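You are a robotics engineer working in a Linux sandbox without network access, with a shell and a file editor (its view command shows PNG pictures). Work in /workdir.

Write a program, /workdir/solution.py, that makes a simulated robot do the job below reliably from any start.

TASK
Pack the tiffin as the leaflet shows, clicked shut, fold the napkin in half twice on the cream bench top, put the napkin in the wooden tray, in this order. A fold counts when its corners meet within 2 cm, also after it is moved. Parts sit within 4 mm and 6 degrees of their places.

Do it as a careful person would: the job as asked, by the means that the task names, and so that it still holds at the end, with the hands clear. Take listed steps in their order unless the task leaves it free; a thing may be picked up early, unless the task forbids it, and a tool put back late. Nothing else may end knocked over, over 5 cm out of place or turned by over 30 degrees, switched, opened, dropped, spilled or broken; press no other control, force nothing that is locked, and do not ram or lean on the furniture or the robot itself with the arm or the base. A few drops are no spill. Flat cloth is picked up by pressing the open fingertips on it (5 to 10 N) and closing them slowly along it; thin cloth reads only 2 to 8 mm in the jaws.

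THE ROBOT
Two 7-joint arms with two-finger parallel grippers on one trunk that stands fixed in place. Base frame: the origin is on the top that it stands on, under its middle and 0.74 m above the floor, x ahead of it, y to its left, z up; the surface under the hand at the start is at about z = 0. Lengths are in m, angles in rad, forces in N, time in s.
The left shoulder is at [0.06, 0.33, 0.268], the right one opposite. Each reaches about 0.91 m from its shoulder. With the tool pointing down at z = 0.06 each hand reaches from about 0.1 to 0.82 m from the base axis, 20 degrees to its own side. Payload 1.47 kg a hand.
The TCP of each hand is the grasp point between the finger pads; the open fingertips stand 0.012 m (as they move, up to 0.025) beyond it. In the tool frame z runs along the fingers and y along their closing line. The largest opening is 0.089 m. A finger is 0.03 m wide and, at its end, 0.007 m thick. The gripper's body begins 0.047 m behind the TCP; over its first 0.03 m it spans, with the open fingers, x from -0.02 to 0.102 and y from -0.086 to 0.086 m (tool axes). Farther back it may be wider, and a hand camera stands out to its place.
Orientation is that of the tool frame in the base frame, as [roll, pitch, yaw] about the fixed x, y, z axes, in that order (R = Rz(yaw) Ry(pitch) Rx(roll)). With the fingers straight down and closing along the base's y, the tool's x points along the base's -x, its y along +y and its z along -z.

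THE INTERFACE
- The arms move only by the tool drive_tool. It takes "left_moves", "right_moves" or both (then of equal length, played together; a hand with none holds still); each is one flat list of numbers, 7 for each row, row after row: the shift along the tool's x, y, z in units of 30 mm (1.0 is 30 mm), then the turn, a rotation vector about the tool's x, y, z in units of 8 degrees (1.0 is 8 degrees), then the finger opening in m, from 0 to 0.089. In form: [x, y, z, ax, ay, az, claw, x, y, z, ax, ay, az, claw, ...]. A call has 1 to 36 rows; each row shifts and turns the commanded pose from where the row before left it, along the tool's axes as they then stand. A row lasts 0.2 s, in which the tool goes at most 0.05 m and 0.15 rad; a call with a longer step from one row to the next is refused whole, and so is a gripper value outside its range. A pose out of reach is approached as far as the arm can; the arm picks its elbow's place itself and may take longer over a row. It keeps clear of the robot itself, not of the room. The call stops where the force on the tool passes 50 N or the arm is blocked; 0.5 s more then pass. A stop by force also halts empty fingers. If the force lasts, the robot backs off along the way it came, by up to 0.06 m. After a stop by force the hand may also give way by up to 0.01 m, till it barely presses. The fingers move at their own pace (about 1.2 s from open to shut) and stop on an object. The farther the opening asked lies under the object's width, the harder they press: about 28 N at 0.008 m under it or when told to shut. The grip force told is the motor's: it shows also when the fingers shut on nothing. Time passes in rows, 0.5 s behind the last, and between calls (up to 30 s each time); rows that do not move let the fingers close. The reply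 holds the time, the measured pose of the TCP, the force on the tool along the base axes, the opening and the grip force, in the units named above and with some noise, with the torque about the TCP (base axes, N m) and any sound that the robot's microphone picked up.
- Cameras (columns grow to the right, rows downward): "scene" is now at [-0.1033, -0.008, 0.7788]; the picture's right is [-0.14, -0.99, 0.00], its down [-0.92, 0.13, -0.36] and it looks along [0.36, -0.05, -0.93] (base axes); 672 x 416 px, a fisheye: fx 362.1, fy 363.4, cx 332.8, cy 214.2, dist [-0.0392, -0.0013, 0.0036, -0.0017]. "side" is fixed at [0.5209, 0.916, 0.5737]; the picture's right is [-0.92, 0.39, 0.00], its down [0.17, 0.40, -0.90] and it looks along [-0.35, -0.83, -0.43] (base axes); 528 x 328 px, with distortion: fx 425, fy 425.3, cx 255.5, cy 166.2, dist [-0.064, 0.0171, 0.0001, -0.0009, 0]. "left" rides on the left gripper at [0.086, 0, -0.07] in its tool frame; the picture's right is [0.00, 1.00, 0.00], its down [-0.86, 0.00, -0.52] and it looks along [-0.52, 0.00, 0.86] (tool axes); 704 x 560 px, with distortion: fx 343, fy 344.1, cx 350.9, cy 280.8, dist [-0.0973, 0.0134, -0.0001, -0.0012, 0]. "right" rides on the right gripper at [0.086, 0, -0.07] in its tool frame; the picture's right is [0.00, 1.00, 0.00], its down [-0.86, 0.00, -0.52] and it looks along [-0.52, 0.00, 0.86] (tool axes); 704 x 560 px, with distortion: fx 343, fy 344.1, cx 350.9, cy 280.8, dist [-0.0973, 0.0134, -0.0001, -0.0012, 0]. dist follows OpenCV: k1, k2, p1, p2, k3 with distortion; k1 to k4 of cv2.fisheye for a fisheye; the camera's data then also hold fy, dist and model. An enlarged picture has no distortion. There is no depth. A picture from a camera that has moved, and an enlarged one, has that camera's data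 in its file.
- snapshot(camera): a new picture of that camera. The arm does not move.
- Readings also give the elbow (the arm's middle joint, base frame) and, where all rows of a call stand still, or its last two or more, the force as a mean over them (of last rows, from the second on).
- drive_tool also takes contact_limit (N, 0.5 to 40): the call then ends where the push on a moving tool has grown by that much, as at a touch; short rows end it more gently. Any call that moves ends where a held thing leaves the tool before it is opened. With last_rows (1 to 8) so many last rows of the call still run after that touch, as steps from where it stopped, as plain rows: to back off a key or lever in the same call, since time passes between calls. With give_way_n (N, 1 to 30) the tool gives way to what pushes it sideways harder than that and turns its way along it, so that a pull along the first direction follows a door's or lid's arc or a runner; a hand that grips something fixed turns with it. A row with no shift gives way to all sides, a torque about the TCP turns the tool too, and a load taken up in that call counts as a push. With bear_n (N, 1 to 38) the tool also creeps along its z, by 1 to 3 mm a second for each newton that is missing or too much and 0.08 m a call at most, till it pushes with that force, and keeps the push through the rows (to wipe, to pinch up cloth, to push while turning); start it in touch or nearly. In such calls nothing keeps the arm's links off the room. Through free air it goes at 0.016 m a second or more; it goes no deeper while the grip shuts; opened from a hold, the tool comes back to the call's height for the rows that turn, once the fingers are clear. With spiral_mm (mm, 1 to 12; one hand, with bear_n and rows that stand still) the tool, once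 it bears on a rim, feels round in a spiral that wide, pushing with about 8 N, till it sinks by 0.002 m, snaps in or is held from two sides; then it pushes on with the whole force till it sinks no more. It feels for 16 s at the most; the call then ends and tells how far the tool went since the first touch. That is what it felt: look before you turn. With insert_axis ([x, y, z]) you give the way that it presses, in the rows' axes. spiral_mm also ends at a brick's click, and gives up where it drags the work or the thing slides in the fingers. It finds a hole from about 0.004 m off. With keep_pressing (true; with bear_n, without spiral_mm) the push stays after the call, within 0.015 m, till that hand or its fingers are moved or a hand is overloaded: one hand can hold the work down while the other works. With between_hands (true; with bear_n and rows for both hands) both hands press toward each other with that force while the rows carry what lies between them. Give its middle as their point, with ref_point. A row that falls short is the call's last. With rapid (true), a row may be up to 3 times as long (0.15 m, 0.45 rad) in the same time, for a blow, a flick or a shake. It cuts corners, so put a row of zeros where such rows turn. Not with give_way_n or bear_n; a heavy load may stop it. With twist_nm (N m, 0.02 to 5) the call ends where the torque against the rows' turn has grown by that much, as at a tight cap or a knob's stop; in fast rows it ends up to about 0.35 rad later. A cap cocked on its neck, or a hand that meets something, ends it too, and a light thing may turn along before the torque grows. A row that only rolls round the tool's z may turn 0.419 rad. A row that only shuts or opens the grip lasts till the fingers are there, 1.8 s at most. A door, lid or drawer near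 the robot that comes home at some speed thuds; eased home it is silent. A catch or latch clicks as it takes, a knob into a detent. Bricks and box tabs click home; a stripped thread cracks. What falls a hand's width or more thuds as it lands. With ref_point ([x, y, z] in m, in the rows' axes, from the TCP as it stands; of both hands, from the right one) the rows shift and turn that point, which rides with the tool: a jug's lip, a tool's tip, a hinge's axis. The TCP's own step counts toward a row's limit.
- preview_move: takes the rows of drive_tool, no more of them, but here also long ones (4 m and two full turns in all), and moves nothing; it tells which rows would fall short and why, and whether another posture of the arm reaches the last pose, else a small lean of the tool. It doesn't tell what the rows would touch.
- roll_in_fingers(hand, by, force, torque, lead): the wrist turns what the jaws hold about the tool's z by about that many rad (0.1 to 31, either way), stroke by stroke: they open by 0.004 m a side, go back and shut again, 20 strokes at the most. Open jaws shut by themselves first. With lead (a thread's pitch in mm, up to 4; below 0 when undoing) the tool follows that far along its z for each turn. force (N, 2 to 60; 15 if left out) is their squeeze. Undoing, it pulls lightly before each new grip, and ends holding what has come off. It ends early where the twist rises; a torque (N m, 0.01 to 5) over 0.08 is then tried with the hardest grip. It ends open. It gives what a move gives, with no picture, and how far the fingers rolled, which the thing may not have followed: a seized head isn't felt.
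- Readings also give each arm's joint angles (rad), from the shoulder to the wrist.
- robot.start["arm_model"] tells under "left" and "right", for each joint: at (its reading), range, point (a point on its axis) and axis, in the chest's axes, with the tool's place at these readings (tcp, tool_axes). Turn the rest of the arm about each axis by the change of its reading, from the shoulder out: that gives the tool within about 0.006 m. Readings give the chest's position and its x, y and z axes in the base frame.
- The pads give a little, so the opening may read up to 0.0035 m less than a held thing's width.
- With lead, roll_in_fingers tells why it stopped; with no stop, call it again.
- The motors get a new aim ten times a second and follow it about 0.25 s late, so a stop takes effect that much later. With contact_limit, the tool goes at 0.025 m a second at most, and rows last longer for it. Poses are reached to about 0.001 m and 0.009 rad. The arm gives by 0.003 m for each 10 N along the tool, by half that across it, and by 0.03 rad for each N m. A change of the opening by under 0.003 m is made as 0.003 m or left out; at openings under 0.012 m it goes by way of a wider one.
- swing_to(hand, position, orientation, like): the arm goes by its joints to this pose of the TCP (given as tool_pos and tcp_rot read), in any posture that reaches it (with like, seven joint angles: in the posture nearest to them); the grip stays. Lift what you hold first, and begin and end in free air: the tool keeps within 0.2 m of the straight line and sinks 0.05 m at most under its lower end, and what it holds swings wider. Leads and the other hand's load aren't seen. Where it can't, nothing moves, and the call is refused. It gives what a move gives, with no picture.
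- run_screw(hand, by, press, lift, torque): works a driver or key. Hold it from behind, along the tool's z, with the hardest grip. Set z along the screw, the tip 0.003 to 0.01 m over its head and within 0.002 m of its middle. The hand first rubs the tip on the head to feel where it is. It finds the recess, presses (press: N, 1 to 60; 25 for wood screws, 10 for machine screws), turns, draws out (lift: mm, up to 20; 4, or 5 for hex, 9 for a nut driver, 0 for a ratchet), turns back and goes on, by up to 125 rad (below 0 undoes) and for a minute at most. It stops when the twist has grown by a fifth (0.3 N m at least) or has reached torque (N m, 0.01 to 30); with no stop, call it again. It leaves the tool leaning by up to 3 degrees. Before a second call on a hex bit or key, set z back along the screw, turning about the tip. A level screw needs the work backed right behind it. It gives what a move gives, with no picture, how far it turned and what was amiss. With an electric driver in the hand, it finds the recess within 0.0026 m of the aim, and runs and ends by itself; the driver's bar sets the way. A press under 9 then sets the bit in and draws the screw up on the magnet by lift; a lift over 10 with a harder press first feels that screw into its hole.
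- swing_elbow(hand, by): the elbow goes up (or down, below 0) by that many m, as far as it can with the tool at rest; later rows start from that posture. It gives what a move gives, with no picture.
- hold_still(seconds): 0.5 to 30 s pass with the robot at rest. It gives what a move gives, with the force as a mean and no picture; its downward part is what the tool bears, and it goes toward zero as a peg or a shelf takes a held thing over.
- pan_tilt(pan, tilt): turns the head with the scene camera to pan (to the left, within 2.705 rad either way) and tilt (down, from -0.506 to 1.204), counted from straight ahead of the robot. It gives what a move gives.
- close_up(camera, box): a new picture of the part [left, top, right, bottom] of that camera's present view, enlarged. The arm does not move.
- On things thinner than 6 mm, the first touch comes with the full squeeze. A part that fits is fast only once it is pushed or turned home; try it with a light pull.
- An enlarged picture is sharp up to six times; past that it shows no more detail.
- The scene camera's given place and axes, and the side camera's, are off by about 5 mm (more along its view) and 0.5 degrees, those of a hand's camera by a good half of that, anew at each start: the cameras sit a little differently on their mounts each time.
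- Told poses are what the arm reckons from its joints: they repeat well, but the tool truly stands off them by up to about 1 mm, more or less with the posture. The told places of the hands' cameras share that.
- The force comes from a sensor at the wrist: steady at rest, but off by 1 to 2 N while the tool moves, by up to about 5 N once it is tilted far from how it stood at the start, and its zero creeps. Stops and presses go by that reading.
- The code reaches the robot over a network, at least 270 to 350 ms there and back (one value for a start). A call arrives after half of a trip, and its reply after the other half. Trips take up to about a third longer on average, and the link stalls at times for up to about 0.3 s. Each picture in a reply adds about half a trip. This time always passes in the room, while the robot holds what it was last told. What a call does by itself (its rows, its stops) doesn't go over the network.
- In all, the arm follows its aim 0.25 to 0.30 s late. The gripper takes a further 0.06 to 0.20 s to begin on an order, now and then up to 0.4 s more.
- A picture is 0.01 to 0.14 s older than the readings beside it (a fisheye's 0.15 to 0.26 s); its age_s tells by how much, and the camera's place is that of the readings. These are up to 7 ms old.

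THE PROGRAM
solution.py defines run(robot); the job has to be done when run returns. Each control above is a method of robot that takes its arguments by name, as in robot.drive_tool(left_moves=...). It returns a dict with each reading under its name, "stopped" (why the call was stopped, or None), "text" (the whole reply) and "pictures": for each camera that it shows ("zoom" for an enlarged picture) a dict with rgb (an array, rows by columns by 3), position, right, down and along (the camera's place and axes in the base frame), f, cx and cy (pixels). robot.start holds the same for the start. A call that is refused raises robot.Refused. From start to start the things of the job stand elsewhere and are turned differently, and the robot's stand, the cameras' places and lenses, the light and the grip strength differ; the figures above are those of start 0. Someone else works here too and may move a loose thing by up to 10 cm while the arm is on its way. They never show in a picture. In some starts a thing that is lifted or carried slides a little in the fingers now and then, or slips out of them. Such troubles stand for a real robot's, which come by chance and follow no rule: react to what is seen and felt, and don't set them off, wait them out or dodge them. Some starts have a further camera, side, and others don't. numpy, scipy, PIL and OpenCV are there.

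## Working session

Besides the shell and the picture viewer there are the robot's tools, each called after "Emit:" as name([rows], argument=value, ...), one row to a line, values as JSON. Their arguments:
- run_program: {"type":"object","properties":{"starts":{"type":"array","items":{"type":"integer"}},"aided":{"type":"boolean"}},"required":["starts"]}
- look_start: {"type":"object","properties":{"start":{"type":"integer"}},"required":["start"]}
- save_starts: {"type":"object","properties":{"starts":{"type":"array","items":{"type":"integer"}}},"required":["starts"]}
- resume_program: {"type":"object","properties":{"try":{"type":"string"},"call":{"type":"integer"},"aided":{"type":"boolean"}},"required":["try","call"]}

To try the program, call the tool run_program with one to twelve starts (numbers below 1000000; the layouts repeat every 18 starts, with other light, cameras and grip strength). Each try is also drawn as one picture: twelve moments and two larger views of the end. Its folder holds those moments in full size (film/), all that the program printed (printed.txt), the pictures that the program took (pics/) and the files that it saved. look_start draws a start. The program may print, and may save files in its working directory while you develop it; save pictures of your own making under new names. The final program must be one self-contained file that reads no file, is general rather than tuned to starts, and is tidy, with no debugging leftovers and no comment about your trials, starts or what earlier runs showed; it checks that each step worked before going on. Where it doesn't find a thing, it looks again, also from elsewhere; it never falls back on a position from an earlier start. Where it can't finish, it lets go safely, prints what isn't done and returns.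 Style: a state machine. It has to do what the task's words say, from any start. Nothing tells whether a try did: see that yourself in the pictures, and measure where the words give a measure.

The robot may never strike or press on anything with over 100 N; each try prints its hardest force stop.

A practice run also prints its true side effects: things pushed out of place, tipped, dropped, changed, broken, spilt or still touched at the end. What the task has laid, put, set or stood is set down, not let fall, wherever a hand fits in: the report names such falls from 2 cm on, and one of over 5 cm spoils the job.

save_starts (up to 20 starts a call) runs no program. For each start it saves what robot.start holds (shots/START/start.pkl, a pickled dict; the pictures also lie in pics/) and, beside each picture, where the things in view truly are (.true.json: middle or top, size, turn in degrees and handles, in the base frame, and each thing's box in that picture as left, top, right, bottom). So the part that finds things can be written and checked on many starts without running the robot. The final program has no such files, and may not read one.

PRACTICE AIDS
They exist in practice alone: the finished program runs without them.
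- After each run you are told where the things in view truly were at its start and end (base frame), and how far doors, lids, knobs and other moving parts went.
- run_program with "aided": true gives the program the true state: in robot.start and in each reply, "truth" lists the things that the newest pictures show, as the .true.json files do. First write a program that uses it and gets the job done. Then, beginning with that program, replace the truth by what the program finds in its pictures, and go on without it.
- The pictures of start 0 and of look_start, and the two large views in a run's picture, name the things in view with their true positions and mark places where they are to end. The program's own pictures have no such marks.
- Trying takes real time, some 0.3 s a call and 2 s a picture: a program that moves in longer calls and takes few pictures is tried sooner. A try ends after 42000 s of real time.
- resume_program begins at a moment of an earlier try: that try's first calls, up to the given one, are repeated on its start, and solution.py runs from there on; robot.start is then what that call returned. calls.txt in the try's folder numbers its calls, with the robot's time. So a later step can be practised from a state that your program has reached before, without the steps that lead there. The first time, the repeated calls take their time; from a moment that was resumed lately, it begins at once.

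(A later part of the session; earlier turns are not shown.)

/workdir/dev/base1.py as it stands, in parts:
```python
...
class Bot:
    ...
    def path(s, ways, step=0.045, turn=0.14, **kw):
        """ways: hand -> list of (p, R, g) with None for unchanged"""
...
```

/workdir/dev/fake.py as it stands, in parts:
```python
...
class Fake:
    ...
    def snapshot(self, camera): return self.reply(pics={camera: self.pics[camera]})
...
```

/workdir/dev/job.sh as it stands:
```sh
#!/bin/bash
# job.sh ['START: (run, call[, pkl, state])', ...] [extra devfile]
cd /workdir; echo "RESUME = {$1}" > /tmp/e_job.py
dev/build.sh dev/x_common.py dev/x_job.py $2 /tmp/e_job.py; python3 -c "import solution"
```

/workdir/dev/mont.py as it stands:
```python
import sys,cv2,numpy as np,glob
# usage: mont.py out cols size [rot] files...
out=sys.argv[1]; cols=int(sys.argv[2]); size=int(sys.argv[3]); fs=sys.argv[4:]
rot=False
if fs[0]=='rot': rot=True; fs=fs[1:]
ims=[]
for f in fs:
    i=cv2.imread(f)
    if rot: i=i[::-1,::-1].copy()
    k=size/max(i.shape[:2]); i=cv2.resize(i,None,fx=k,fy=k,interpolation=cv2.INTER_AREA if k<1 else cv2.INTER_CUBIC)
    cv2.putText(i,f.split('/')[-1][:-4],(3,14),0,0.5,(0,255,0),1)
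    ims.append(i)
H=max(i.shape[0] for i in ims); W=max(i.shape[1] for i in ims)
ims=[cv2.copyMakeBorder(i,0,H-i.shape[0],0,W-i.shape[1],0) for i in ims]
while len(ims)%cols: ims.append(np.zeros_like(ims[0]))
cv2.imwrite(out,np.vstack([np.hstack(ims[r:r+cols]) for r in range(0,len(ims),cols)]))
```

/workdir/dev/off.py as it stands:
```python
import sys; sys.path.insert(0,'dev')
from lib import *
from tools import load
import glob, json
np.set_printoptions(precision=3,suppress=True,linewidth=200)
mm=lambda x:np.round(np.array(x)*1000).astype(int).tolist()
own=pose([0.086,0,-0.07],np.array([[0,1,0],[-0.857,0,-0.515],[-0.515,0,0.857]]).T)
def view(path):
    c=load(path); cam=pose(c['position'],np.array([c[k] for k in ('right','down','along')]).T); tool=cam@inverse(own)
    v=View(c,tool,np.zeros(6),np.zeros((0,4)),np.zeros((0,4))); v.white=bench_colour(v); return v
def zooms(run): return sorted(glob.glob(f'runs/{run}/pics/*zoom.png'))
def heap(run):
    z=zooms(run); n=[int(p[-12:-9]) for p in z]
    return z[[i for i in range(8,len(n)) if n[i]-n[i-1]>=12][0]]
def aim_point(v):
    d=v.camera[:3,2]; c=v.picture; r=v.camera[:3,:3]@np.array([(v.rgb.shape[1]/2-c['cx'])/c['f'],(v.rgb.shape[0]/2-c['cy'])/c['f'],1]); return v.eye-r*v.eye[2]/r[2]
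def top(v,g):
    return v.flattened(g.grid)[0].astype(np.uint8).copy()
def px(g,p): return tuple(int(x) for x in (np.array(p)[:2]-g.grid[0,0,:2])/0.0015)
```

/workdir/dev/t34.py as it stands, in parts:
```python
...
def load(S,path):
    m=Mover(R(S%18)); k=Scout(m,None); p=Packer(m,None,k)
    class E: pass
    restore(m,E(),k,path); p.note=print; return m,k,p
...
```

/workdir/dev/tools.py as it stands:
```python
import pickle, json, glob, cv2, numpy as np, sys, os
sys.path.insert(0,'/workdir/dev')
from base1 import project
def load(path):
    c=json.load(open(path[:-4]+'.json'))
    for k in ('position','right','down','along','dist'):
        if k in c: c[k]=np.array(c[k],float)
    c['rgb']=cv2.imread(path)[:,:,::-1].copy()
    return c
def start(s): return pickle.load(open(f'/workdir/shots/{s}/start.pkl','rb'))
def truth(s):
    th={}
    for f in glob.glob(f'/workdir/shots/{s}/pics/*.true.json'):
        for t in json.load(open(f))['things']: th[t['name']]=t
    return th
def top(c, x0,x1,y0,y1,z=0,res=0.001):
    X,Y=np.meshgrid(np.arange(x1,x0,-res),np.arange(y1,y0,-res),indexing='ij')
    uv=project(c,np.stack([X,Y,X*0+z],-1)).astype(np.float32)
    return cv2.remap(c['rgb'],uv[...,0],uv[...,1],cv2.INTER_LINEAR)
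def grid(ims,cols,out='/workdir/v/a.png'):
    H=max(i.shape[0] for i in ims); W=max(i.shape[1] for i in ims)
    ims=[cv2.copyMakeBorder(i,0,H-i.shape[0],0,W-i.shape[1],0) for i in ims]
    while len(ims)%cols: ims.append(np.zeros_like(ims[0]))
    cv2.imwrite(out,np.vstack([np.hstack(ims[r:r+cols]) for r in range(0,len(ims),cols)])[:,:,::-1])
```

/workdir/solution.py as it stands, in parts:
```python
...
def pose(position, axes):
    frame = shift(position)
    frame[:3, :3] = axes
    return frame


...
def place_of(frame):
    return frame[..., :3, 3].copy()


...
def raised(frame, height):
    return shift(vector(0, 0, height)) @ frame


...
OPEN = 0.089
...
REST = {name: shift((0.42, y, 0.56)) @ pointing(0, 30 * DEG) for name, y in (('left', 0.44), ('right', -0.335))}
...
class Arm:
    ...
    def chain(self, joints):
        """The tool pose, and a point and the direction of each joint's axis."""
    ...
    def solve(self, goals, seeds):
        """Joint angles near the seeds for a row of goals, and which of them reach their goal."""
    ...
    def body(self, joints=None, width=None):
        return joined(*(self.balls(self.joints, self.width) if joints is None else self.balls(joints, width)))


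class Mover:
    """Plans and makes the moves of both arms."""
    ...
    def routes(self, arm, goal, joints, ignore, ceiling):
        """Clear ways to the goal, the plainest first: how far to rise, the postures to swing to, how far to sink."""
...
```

View /workdir/v/a.png

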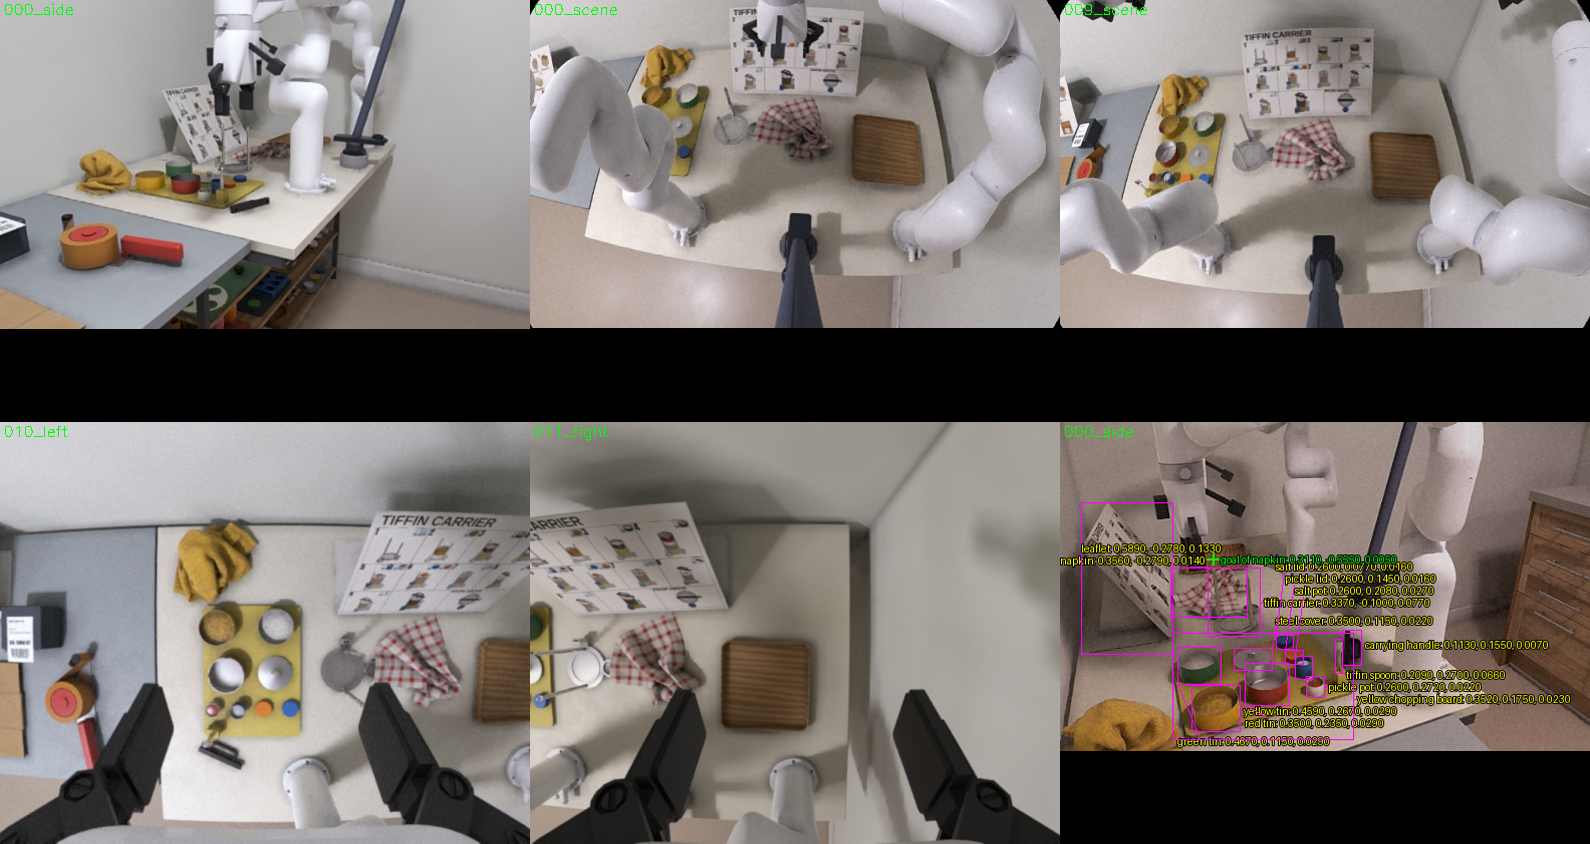

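```bash
cd /workdir; dev/job.sh; cat > dev/t73.py <<'EOF'
import sys; sys.path.insert(0,'dev')
from off import *
import pickle
for n in (13,2,0,4,7):
    class R: start=pickle.load(open(f'shots/{n}/start.pkl','rb'))
    m=Mover(R); print(n,'right wall',m.room.right,'rest',np.round(m.resting[m.right],2),np.round(m.resting[m.left],2))
    for a in m.arms:
        a.aim=a.pose=raised(a.pose,0.1); a.joints=a.solve(a.pose[None],a.joints[None])[0][0]
    for a in (m.right,m.left):
        rise,stops,drop=next(m.routes(a,REST[a.name],m.resting[a],(),0.81))
        print(' ',a.name,np.round(a.joints,2),rise,drop,[np.round(s,2) for s in stops])
        way=np.vstack([np.linspace(p,q,6) for p,q in zip([a.joints]+stops,stops)])
        if n==13 and a is m.right:
          for j in way: b=a.body(j,OPEN); print('    ',mm(place_of(a.chain(j)[0])),'min y',mm((b[:,1]-b[:,3]).min()),'max z',mm((b[:,2]+b[:,3]).max()),'max x',mm((b[:,0]+b[:,3]).max()))
        a.joints=m.resting[a]; a.pose=REST[a.name]
EOF
python3 dev/t73.py
cat > /tmp/e_up.py <<'EOF'
def run(robot):
    for pan, tilt in ((0, -0.1), (-1.1, -0.1), (1.3, 0.1), (2.7, 0.2)):
        robot.pan_tilt(pan=pan, tilt=tilt); robot.snapshot(camera='scene')
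EOF
cp /tmp/e_up.py solution.py
```

```text
13 right wall -0.44 rest [-0.61 -0.64  0.28  1.79  0.34  1.47 -0.28] [-0.39 -0.53 -0.02  1.74  0.19  1.44 -0.39]
  right [ 0.78  0.21  0.09  1.1  -0.02  1.84 -2.28] 0.0 0.16 [array([-0.46,  0.1 ,  0.62,  0.41, -0.15,  2.13,  0.03])]
     [389, 43, 462] min y -409 max z 767 max x 452
     [437, -25, 522] min y -415 max z 826 max x 490
     [466, -103, 579] min y -419 max z 878 max x 537
     [472, -186, 632] min y -421 max z 924 max x 536
     [455, -265, 679] min y -420 max z 961 max x 511
     [420, -335, 719] min y -428 max z 989 max x 480
  left [-1.51 -0.19 -0.03  1.62 -0.01  1.71  1.6 ] 0.0 0.0 [array([-0.39, -0.53, -0.02,  1.74,  0.19,  1.44, -0.39])]
2 right wall -0.44 rest [-0.61 -0.64  0.28  1.78  0.34  1.47 -0.28] [-0.39 -0.52 -0.02  1.74  0.19  1.44 -0.39]
  right [ 0.78  0.27  0.14  1.02 -0.04  1.86 -2.24] 0.0 0.16 [array([-0.46,  0.1 ,  0.62,  0.41, -0.15,  2.13,  0.03])]
  left [-1.51 -0.2  -0.03  1.66 -0.01  1.68  1.6 ] 0.0 0.0 [array([-0.39, -0.52, -0.02,  1.74,  0.19,  1.44, -0.39])]
0 right wall -0.6096697910977507 rest [-0.61 -0.64  0.28  1.78  0.33  1.47 -0.28] [-0.39 -0.52 -0.02  1.74  0.19  1.44 -0.39]
  right [ 1.32 -0.68 -0.7   2.02 -0.42  1.67 -2.45] 0.0 0.0 [array([-0.61, -0.64,  0.28,  1.78,  0.33,  1.47, -0.28])]
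  left [ 0.47 -0.1   0.03  1.72  0.    1.53 -2.64] 0.0 0.0 [array([-0.39, -0.52, -0.02,  1.74,  0.19,  1.44, -0.39])]
4 right wall -0.451991021869729 rest [-0.61 -0.64  0.28  1.78  0.34  1.47 -0.28] [-0.39 -0.53 -0.02  1.74  0.19  1.44 -0.39]
  right [ 0.76 -0.2  -0.09  1.74 -0.02  1.6  -2.46] 0.0 0.16 [array([-0.46,  0.1 ,  0.62,  0.41, -0.16,  2.13,  0.03])]
  left [ 1.5  -0.7  -0.71  1.76 -0.47  1.91 -2.39] 0.0 0.0 [array([-0.39, -0.53, -0.02,  1.74,  0.19,  1.44, -0.39])]
7 right wall -0.44 rest [-0.61 -0.64  0.28  1.78  0.34  1.47 -0.28] [-0.39 -0.53 -0.02  1.74  0.19  1.44 -0.39]
  right [ 0.82  0.28  0.08  1.   -0.02  1.86 -2.25] 0.0 0.16 [array([-0.46,  0.1 ,  0.62,  0.41, -0.15,  2.13,  0.03])]
  left [-1.52 -0.16 -0.03  1.53 -0.    1.77  1.6 ] 0.0 0.0 [array([-0.39, -0.53, -0.02,  1.74,  0.19,  1.44, -0.39])]
```

Emit:
run_program(starts=[67,72,58], aided=true)

```text
start 67: the program ran to its end; ended at 12 s after 8 calls; force stops 0; side effects: none; picture: runs/128_start67/film.png
truly, at the start (base frame, m): tiffin carrier middle [0.367, 0.217, 0.077], turned 0.0 degrees; yellow tin middle [0.464, 0.558, 0.029], turned 98.0 degrees; green tin middle [0.467, 0.415, 0.029], turned -90.0 degrees; red tin middle [0.35, 0.535, 0.029], turned -90.0 degrees; pickle pot middle [0.26, 0.572, 0.022], turned -90.0 degrees; steel cover middle [0.35, 0.415, 0.022], turned -90.0 degrees; tiffin spoon middle [0.209, 0.57, 0.066], turned -90.0 degrees; salt pot middle [0.26, 0.508, 0.027], turned -90.0 degrees; pickle lid middle [0.26, 0.445, 0.016], turned 90.0 degrees; carrying handle middle [0.14, 0.552, 0.007], turned 66.0 degrees; salt lid middle [0.26, 0.377, 0.016], turned 90.0 degrees; napkin middle [0.355, 0.021, 0.014], its own corners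 [[0.338, -0.031, 0.001], [0.256, 0.022, 0.03], [0.316, 0.165, 0.001], [0.506, -0.015, 0.002]], 41% lying open; cream bench top top [0.332, 0.125, 0.0], turned 90.0 degrees; napkin tray top [0.316, -0.258, 0.005], turned -91.0 degrees; leaflet middle [0.601, 0.049, 0.133], turned -88.0 degrees; red tape gun middle [0.241, 0.939, 0.029], turned 10.0 degrees
truly, at the end (base frame, m): tiffin carrier middle [0.367, 0.217, 0.077], turned 0.0 degrees; yellow tin middle [0.464, 0.558, 0.029], turned 98.0 degrees; green tin middle [0.467, 0.415, 0.029], turned -90.0 degrees; red tin middle [0.35, 0.535, 0.029], turned -90.0 degrees; pickle pot middle [0.26, 0.572, 0.022], turned -90.0 degrees; steel cover middle [0.35, 0.415, 0.022], turned -90.0 degrees; tiffin spoon middle [0.209, 0.57, 0.066], turned -90.0 degrees; salt pot middle [0.26, 0.508, 0.027], turned -90.0 degrees; pickle lid middle [0.26, 0.445, 0.016], turned 90.0 degrees; carrying handle middle [0.14, 0.552, 0.007], turned 66.0 degrees; salt lid middle [0.26, 0.377, 0.016], turned 90.0 degrees; napkin middle [0.355, 0.021, 0.014], its own corners [[0.338, -0.031, 0.001], [0.256, 0.022, 0.03], [0.316, 0.165, 0.001], [0.506, -0.015, 0.002]], 41% lying open; cream bench top top [0.332, 0.125, 0.0], turned 90.0 degrees; napkin tray top [0.316, -0.258, 0.005], turned -91.0 degrees; leaflet middle [0.601, 0.049, 0.133], turned -88.0 degrees; red tape gun middle [0.241, 0.939, 0.029], turned 10.0 degrees

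start 72: the program ran to its end; ended at 11 s after 8 calls; force stops 0; side effects: none; picture: runs/128_start72/film.png
truly, at the start (base frame, m): tiffin carrier middle [0.337, -0.1, 0.077], turned -47.0 degrees; yellow tin middle [0.459, 0.267, 0.029], turned -85.0 degrees; green tin middle [0.467, 0.115, 0.029], turned -90.0 degrees; red tin middle [0.35, 0.235, 0.029], turned -90.0 degrees; pickle pot middle [0.26, 0.272, 0.022], turned -90.0 degrees; steel cover middle [0.35, 0.115, 0.022], turned -90.0 degrees; tiffin spoon middle [0.209, 0.27, 0.066], turned -90.0 degrees; salt pot middle [0.26, 0.208, 0.027], turned -90.0 degrees; pickle lid middle [0.26, 0.145, 0.016], turned 90.0 degrees; carrying handle middle [0.113, 0.155, 0.007], turned -118.0 degrees; salt lid middle [0.26, 0.077, 0.016], turned 90.0 degrees; napkin middle [0.356, -0.279, 0.014], its own corners [[0.338, -0.331, 0.001], [0.257, -0.278, 0.03], [0.316, -0.133, 0.001], [0.498, -0.3, 0.0]], 40% lying open; cream bench top top [0.332, -0.175, 0.0], turned 90.0 degrees; napkin tray top [0.311, -0.555, 0.005], turned -101.0 degrees; yellow chopping board middle [0.352, 0.175, 0.023], turned -90.0 degrees; leaflet middle [0.589, -0.278, 0.133], turned -95.0 degrees
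truly, at the end (base frame, m): tiffin carrier middle [0.337, -0.1, 0.077], turned -47.0 degrees; yellow tin middle [0.459, 0.267, 0.029], turned -85.0 degrees; green tin middle [0.467, 0.115, 0.029], turned -90.0 degrees; red tin middle [0.35, 0.235, 0.029], turned -90.0 degrees; pickle pot middle [0.26, 0.272, 0.022], turned -90.0 degrees; steel cover middle [0.35, 0.115, 0.022], turned -90.0 degrees; tiffin spoon middle [0.209, 0.27, 0.066], turned -90.0 degrees; salt pot middle [0.26, 0.208, 0.027], turned -90.0 degrees; pickle lid middle [0.26, 0.145, 0.016], turned 90.0 degrees; carrying handle middle [0.113, 0.155, 0.007], turned -118.0 degrees; salt lid middle [0.26, 0.077, 0.016], turned 90.0 degrees; napkin middle [0.356, -0.279, 0.014], its own corners [[0.338, -0.331, 0.001], [0.257, -0.278, 0.03], [0.316, -0.133, 0.001], [0.498, -0.3, 0.0]], 40% lying open; cream bench top top [0.332, -0.175, 0.0], turned 90.0 degrees; napkin tray top [0.311, -0.555, 0.005], turned -101.0 degrees; yellow chopping board middle [0.352, 0.175, 0.023], turned -90.0 degrees; leaflet middle [0.589, -0.278, 0.133], turned -95.0 degrees

start 58: the program ran to its end; ended at 12 s after 8 calls; force stops 0; side effects: none; picture: runs/128_start58/film.png
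truly, at the start (base frame, m): tiffin carrier middle [0.328, 0.012, 0.077], turned 55.0 degrees; yellow tin middle [0.467, 0.335, 0.029], turned -90.0 degrees; green tin middle [0.467, 0.215, 0.029], turned -90.0 degrees; red tin middle [0.35, 0.335, 0.029], turned -90.0 degrees; pickle pot middle [0.26, 0.372, 0.022], turned -90.0 degrees; steel cover middle [0.35, 0.215, 0.022], turned -90.0 degrees; tiffin spoon middle [0.209, 0.37, 0.066], turned -90.0 degrees; salt pot middle [0.26, 0.308, 0.027], turned -90.0 degrees; pickle lid middle [0.26, 0.245, 0.016], turned 90.0 degrees; carrying handle middle [0.113, 0.197, 0.007], turned -28.0 degrees; salt lid middle [0.26, 0.177, 0.016], turned 90.0 degrees; napkin middle [0.356, -0.179, 0.015], its own corners [[0.338, -0.231, 0.001], [0.256, -0.178, 0.03], [0.315, -0.034, 0.006], [0.497, -0.199, 0.0]], 40% lying open; cream bench top top [0.332, -0.075, 0.0], turned 90.0 degrees; napkin tray top [0.312, -0.454, 0.005], turned -92.0 degrees; yellow chopping board middle [0.352, 0.275, 0.023], turned -90.0 degrees; leaflet middle [0.592, -0.15, 0.133], turned -95.0 degrees
truly, at the end (base frame, m): tiffin carrier middle [0.328, 0.012, 0.077], turned 55.0 degrees; yellow tin middle [0.467, 0.335, 0.029], turned -90.0 degrees; green tin middle [0.467, 0.215, 0.029], turned -90.0 degrees; red tin middle [0.35, 0.335, 0.029], turned -90.0 degrees; pickle pot middle [0.26, 0.372, 0.022], turned -90.0 degrees; steel cover middle [0.35, 0.215, 0.022], turned -90.0 degrees; tiffin spoon middle [0.209, 0.37, 0.066], turned -90.0 degrees; salt pot middle [0.26, 0.308, 0.027], turned -90.0 degrees; pickle lid middle [0.26, 0.245, 0.016], turned 90.0 degrees; carrying handle middle [0.113, 0.197, 0.007], turned -28.0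 degrees; salt lid middle [0.26, 0.177, 0.016], turned 90.0 degrees; napkin middle [0.356, -0.179, 0.015], its own corners [[0.338, -0.231, 0.001], [0.256, -0.178, 0.03], [0.315, -0.034, 0.006], [0.497, -0.199, 0.0]], 40% lying open; cream bench top top [0.332, -0.075, 0.0], turned 90.0 degrees; napkin tray top [0.312, -0.454, 0.005], turned -92.0 degrees; yellow chopping board middle [0.352, 0.275, 0.023], turned -90.0 degrees; leaflet middle [0.592, -0.15, 0.133], turned -95.0 degrees
```

```bash
cd /workdir; python3 dev/mont.py v/a.png 4 400 $(for s in 67 72 58; do ls runs/128_start$s/pics/*scene.png | tail -4; done)
```

```text
(no output)
```

View /workdir/v/a.png

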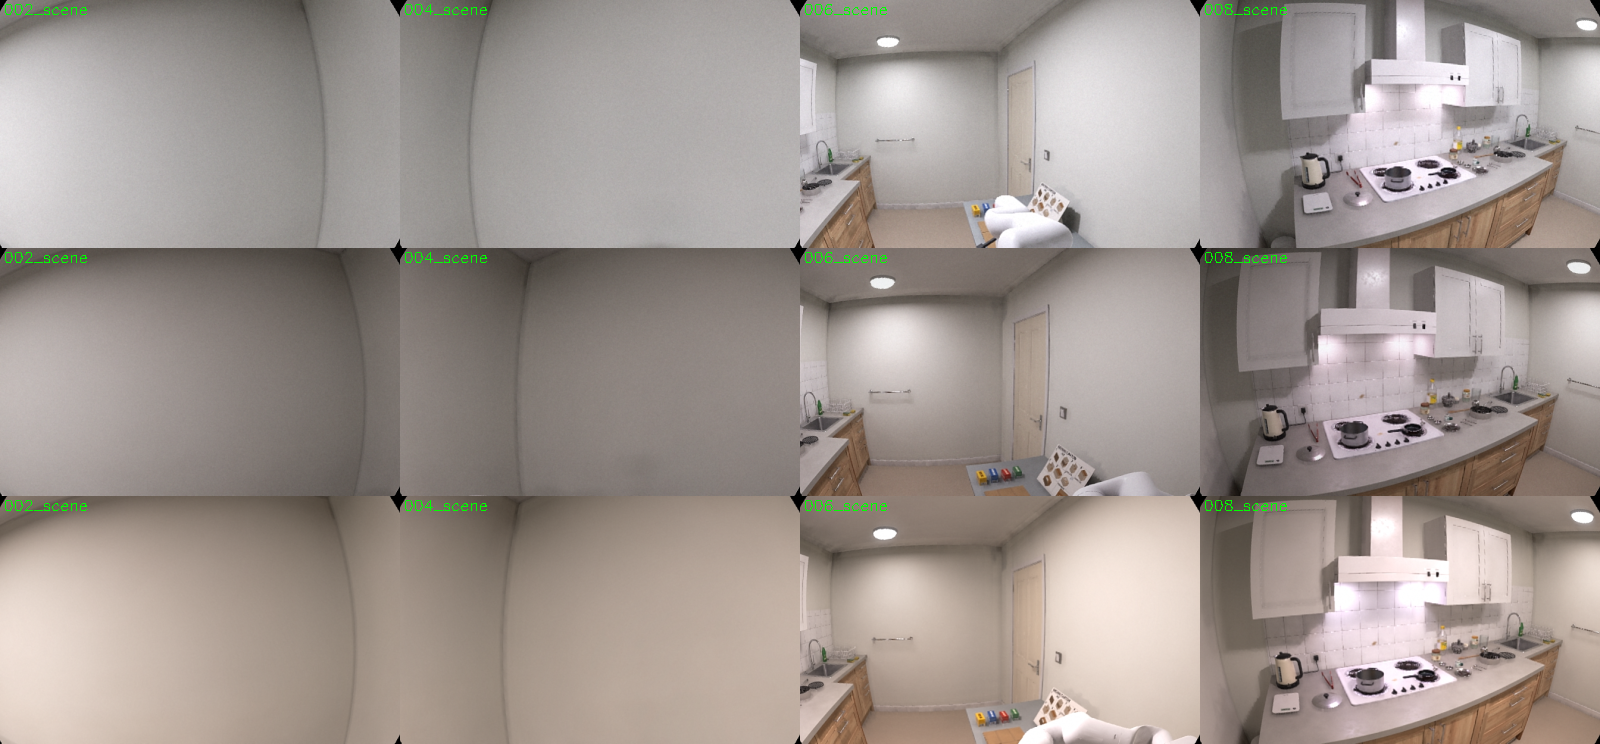

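```bash
cd /workdir; for d in runs/126_start* runs/127_start*; do echo -n "$(basename $d) L$(( ${d##*start} % 18 )): "; awk '/PACKED cover/{f=1} /PACKED handle/{f=0} f' $d/log.txt | grep " plan \| carry \| grip \|SETBACK" | sed 's/^[0-9]* //; s/plan left \([-0-9]*\) \[\(.*\)\]/P \1 [\2]/; s/grip \([0-9.]*\) .*/g\1/; s/carry True True/level/; s/carry False True/rows/; s/carry False False/SWING/' | awk '/^P/{gsub(/[][]/," "); printf "P(j5 %s) ", $7; next} {printf "%s ", substr($0,1,50)}'; echo; done; grep -c "carry False False" runs/12[67]_start*/log.txt | tr '\n' ' '
```

```text
126_start54 L0: P(j5 2.9) g0.0799 rows P(j5 -0.) g0.0096 level 
126_start57 L3: P(j5 -2.8) g0.0795 rows P(j5 0.) g0.0096 level 
126_start58 L4: 
126_start59 L5: P(j5 0.) g0.0124 SWING P(j5 -0.1) g0.0796 rows P(j5 0.) g0.0096 level 
126_start61 L7: P(j5 -2.9) g0.012 SWING P(j5 -0.) g0.08 rows P(j5 0.) g0.0097 level 
126_start63 L9: P(j5 -2.9) g0.08 SETBACK pack it slipped out of the fingers P(j5 -2.9) g0.08 rows P(j5 0.) g0.0095 level 
126_start64 L10: 
126_start66 L12: P(j5 -0.2) g0.0757 SETBACK pack it slipped out of the fingers P(j5 -0.5) g0.0757 SETBACK pack it slipped out of the fingers P(j5 -0.1) g0.0121 rows P(j5 0.1) g0.0796 rows P(j5 -0.) g0.0095 level 
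126_start67 L13: 
126_start68 L14: 
126_start69 L15: P(j5 2.9) g0.0795 SWING P(j5 0.) g0.0096 level 
126_start71 L17: P(j5 -2.8) g0.0123 SWING P(j5 -0.1) g0.0794 rows P(j5 0.1) g0.0095 level 
127_start58 L4: P(j5 -0.) g0.0121 rows P(j5 0.) g0.0796 rows P(j5 -0.) g0.0095 level 
127_start63 L9: P(j5 -2.9) g0.0795 SWING SETBACK pack it slipped out of the fingers SETBACK pack the hands find no way to move the han SETBACK pack the hands find no way to move the han SETBACK pack the hands find no way to move the han SETBACK pack the hands find no way to move the han SETBACK pack the hands find no way to move the han SETBACK pack the hands find no way to move the han 
127_start64 L10: P(j5 0.3) SETBACK pack the fingers met something on the way  P(j5 -0.5) g0.012 rows P(j5 0.) g0.0796 rows P(j5 -0.) g0.0096 level 
127_start67 L13: P(j5 -0.1) g0.012 SWING P(j5 -0.) g0.08 rows P(j5 0.) g0.0096 level 
127_start68 L14: P(j5 -2.8) g0.0796 SWING SETBACK pack it slipped out of the fingers P(j5 -2.8) g0.0796 SWING P(j5 0.) g0.0097 level 
127_start72 L0: P(j5 2.9) g0.08 rows P(j5 -0.) g0.0096 level 
127_start73 L1: P(j5 -0.3) g0.012 SWING P(j5 0.) g0.0795 rows P(j5 -0.) g0.0095 level 
127_start74 L2: P(j5 -0.1) g0.0119 rows P(j5 -0.1) g0.08 rows P(j5 0.) g0.0096 level 
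127_start78 L6: P(j5 0.1) g0.012 rows P(j5 0.1) g0.0796 rows P(j5 -0.) g0.0096 level 
127_start80 L8: P(j5 -2.8) g0.012 SWING P(j5 -0.) g0.08 rows P(j5 0.) g0.0095 level 
127_start83 L11: 
127_start88 L16: P(j5 -0.5) SETBACK pack the handle is no longer where it was P(j5 -0.1) g0.012 SWING P(j5 -0.1) g0.0796 rows P(j5 0.) g0.0096 level 
runs/126_start54/log.txt:0 runs/126_start57/log.txt:0 runs/126_start58/log.txt:0 runs/126_start59/log.txt:1 runs/126_start61/log.txt:1 runs/126_start63/log.txt:0 runs/126_start64/log.txt:0 runs/126_start66/log.txt:0 runs/126_start67/log.txt:0 runs/126_start68/log.txt:0 runs/126_start69/log.txt:1 runs/126_start71/log.txt:1 runs/127_start58/log.txt:0 runs/127_start63/log.txt:1 runs/127_start64/log.txt:0 runs/127_start67/log.txt:1 runs/127_start68/log.txt:2 runs/127_start72/log.txt:0 runs/127_start73/log.txt:1 runs/127_start74/log.txt:0 runs/127_start78/log.txt:0 runs/127_start80/log.txt:1 runs/127_start83/log.txt:0 runs/127_start88/log.txt:1 
```

```bash
cd /workdir; echo 58; awk '/PACKED handle/{f=1} f' runs/127_start58/log.txt | cut -c1-150 | head -34; echo 83;  awk '/PACKED salt lid/{f=1} f' runs/127_start83/log.txt | cut -c1-150 | head -44; echo 88; grep -B6 -A8 "not to be seen in the red" runs/127_start88/log.txt | cut -c1-150
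```

```text
58
689 PACKED handle
689 STATE park call 362
689 site [423, 315, 7] -180
689 plan left -129 [ 0.9 -0.4  0.   2.3  0.   1.2 -1.4]
697 confirm carrier [3, 1, -4] (0.94, 1.0)
699 confirm carrier [2, 1, -4] (0.91, 1.0)
706 grip 0.0095 [-0.8  0.4  0.5] [-2.9  1.8  1.3]
707 carry True True
707 skim 172 [0, 0, 0, 0, 0, 0, 0, 0, 0, 0, 0, 0, 0, 0, 0, 0, 0, 0, 0, 0]
712 held [-0.5 -2.6 -0.3] [-2.   0.5 -0.3] 0.74
716 down [0, 0, 2]
720 STATE pack call 377
720 plan left -88 [-1.1 -0.  -0.   2.6  0.4  1.5 -2.9]
726 confirm spoon [2, -2, -4] (0.7, 1.0)
728 confirm spoon [2, -2, -4] (0.82, 1.0)
734 grip 0.0024 [-1.3 -0.1 -0. ] [-7.   0.8  1.6]
736 carry False True
738 check ([-2, 0], 0.2) 0.61
738 check ([-2, 0], 0.2) 0.65 [-0.   0.3  0. ]
745 touch [-2.  -2.  32.4] [-2.7  0.8  2.3] 64
750 swept [ 1.4  1.1 31.9] [-3.3 -1.1  4.1]
753 upright [ 1.6  0.8 31.2] [-3.   0.6  1.5]
754 in [ 1.9  1.2 30.8] [-2.6  0.4  2.4]
765 touch [-2.8 -1.7 32.3] [-3.   0.6  2.8] 64
770 swept [ 3.7  2.3 32.4] [-2.8  0.3  2.2]
772 upright [ 3.4 -0.1 32.4] [-2.9 -0.1  1.7]
774 in [ 3.7  0.4 31.5] [-2.4  0.7  2.5]
784 check ([-3, 1], 0.2) 0.64
784 seat spoon None (0.31, 0.28) None true [-18, -70, -6] 93
784 SETBACK pack the spoon does not sit in its place
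784 STATE pack call 412
788 carrier 0.75
792 carrier 0.73
798 check ([-1, 1], 0.2) 0.71
83
458 PACKED salt lid
458 STATE pack call 216
458 plan left 30 [ 0.6 -0.3  0.1  2.7  2.9 -0.7 -1.7]
468 confirm pickle lid [1, 0, -1] (0.75, 1.0)
470 confirm pickle lid [1, 0, -1] (0.75, 1.0)
477 grip 0.0415 [0.  0.3 0.1] [ 0.1 -0.6  0.9]
478 carry True True
478 skim 45 [0, 0, 0, 20, 50, 80, 90, 90, 103, 133, 133]
484 check ([1, 0], 0.6) 0.51
484 held [ 0.7 -0.3 -0.1] [-0.1  0.1 -0. ] 0.85
488 held [-0.2  0.3 -0.2] [0.4 0.  0. ] 0.83
488 confirm pickle pot [1, -1, -1] (0.65, 1.0) [  0.   -0.7 -16. ]
491 hover [ 0.1 -0.2 14.4]
494 touch [ 0.3 -0.5  0.3] [ 0.  -0.3  1.5] heard: snap
504 top [-0.1 -0.9  1.4]
506 push 6 [ 0.1 -0.3  3.1] [ 0.  -0.1 -0.1] 
507 push 13 [-0.3 -0.7  8.2] [ 0.   0.4 -0.8] 
508 push 20 [ 0.9 -1.4 12.7] [-0.6  0.5 -1.9] heard: snap
513 check ([1, 0], 0.2) 0.56
513 confirm red tin None (0.76, 1.0)
513 confirm pickle lid [1, 0, 0] (0.76, 1.0)
513 SETBACK pack the pickle pot is not to be seen in the red tin
520 STATE pack call 254
527 carrier 0.61
532 carrier 0.62
532 check ([1, 0], 0.4) 0.55
532 seat pickle lid [1, 0, 1] (0.83, 1.0) ([0, 0, 0], 0) true [2, 6, 6] 0
532 SETBACK pack the pickle lid clicked, but is not seen in its place
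532 STATE pack call 262
544 carrier 0.21
544 SETBACK pack the carrier is not to be seen
544 STATE pack call 264
548 carrier 0.26
548 SETBACK pack the carrier is not to be seen
548 STATE pack call 266
553 carrier 0.21
553 SETBACK pack the carrier is not to be seen
553 STATE pack call 268
557 carrier 0.23
557 SETBACK pack the carrier is not to be seen
557 STATE pack call 270
562 carrier 0.28
562 SETBACK pack the carrier is not to be seen
88
467 push 13 [ 0.4 -0.5  9.2] [-0.6 -0.2 -0.6] 
468 push 20 [-1.6 -1.4 13.7] [-1.2  0.5 -1.7] 
470 push 27 [-0.1 -0.2 22.1] [-0.9  0.1 -2.5] heard: snap
474 check ([1, -1], 0.1) 0.63
474 confirm red tin None (0.64, 1.0)
474 confirm pickle lid [1, 0, 1] (0.64, 1.0)
474 SETBACK pack the pickle pot is not to be seen in the red tin
481 STATE pack call 254
486 carrier 0.69
491 carrier 0.69
491 check ([0, 0], 0.2) 0.58
491 seat pickle lid [1, 0, 1] (0.74, 1.0) ([1, 0, 0], 0) true [1, 2, 6] 0
491 PACKED pickle lid
491 STATE pack call 261
491 plan left 0 [-0.3 -0.4 -0.   2.8 -0.   0.8 -0.3]
```

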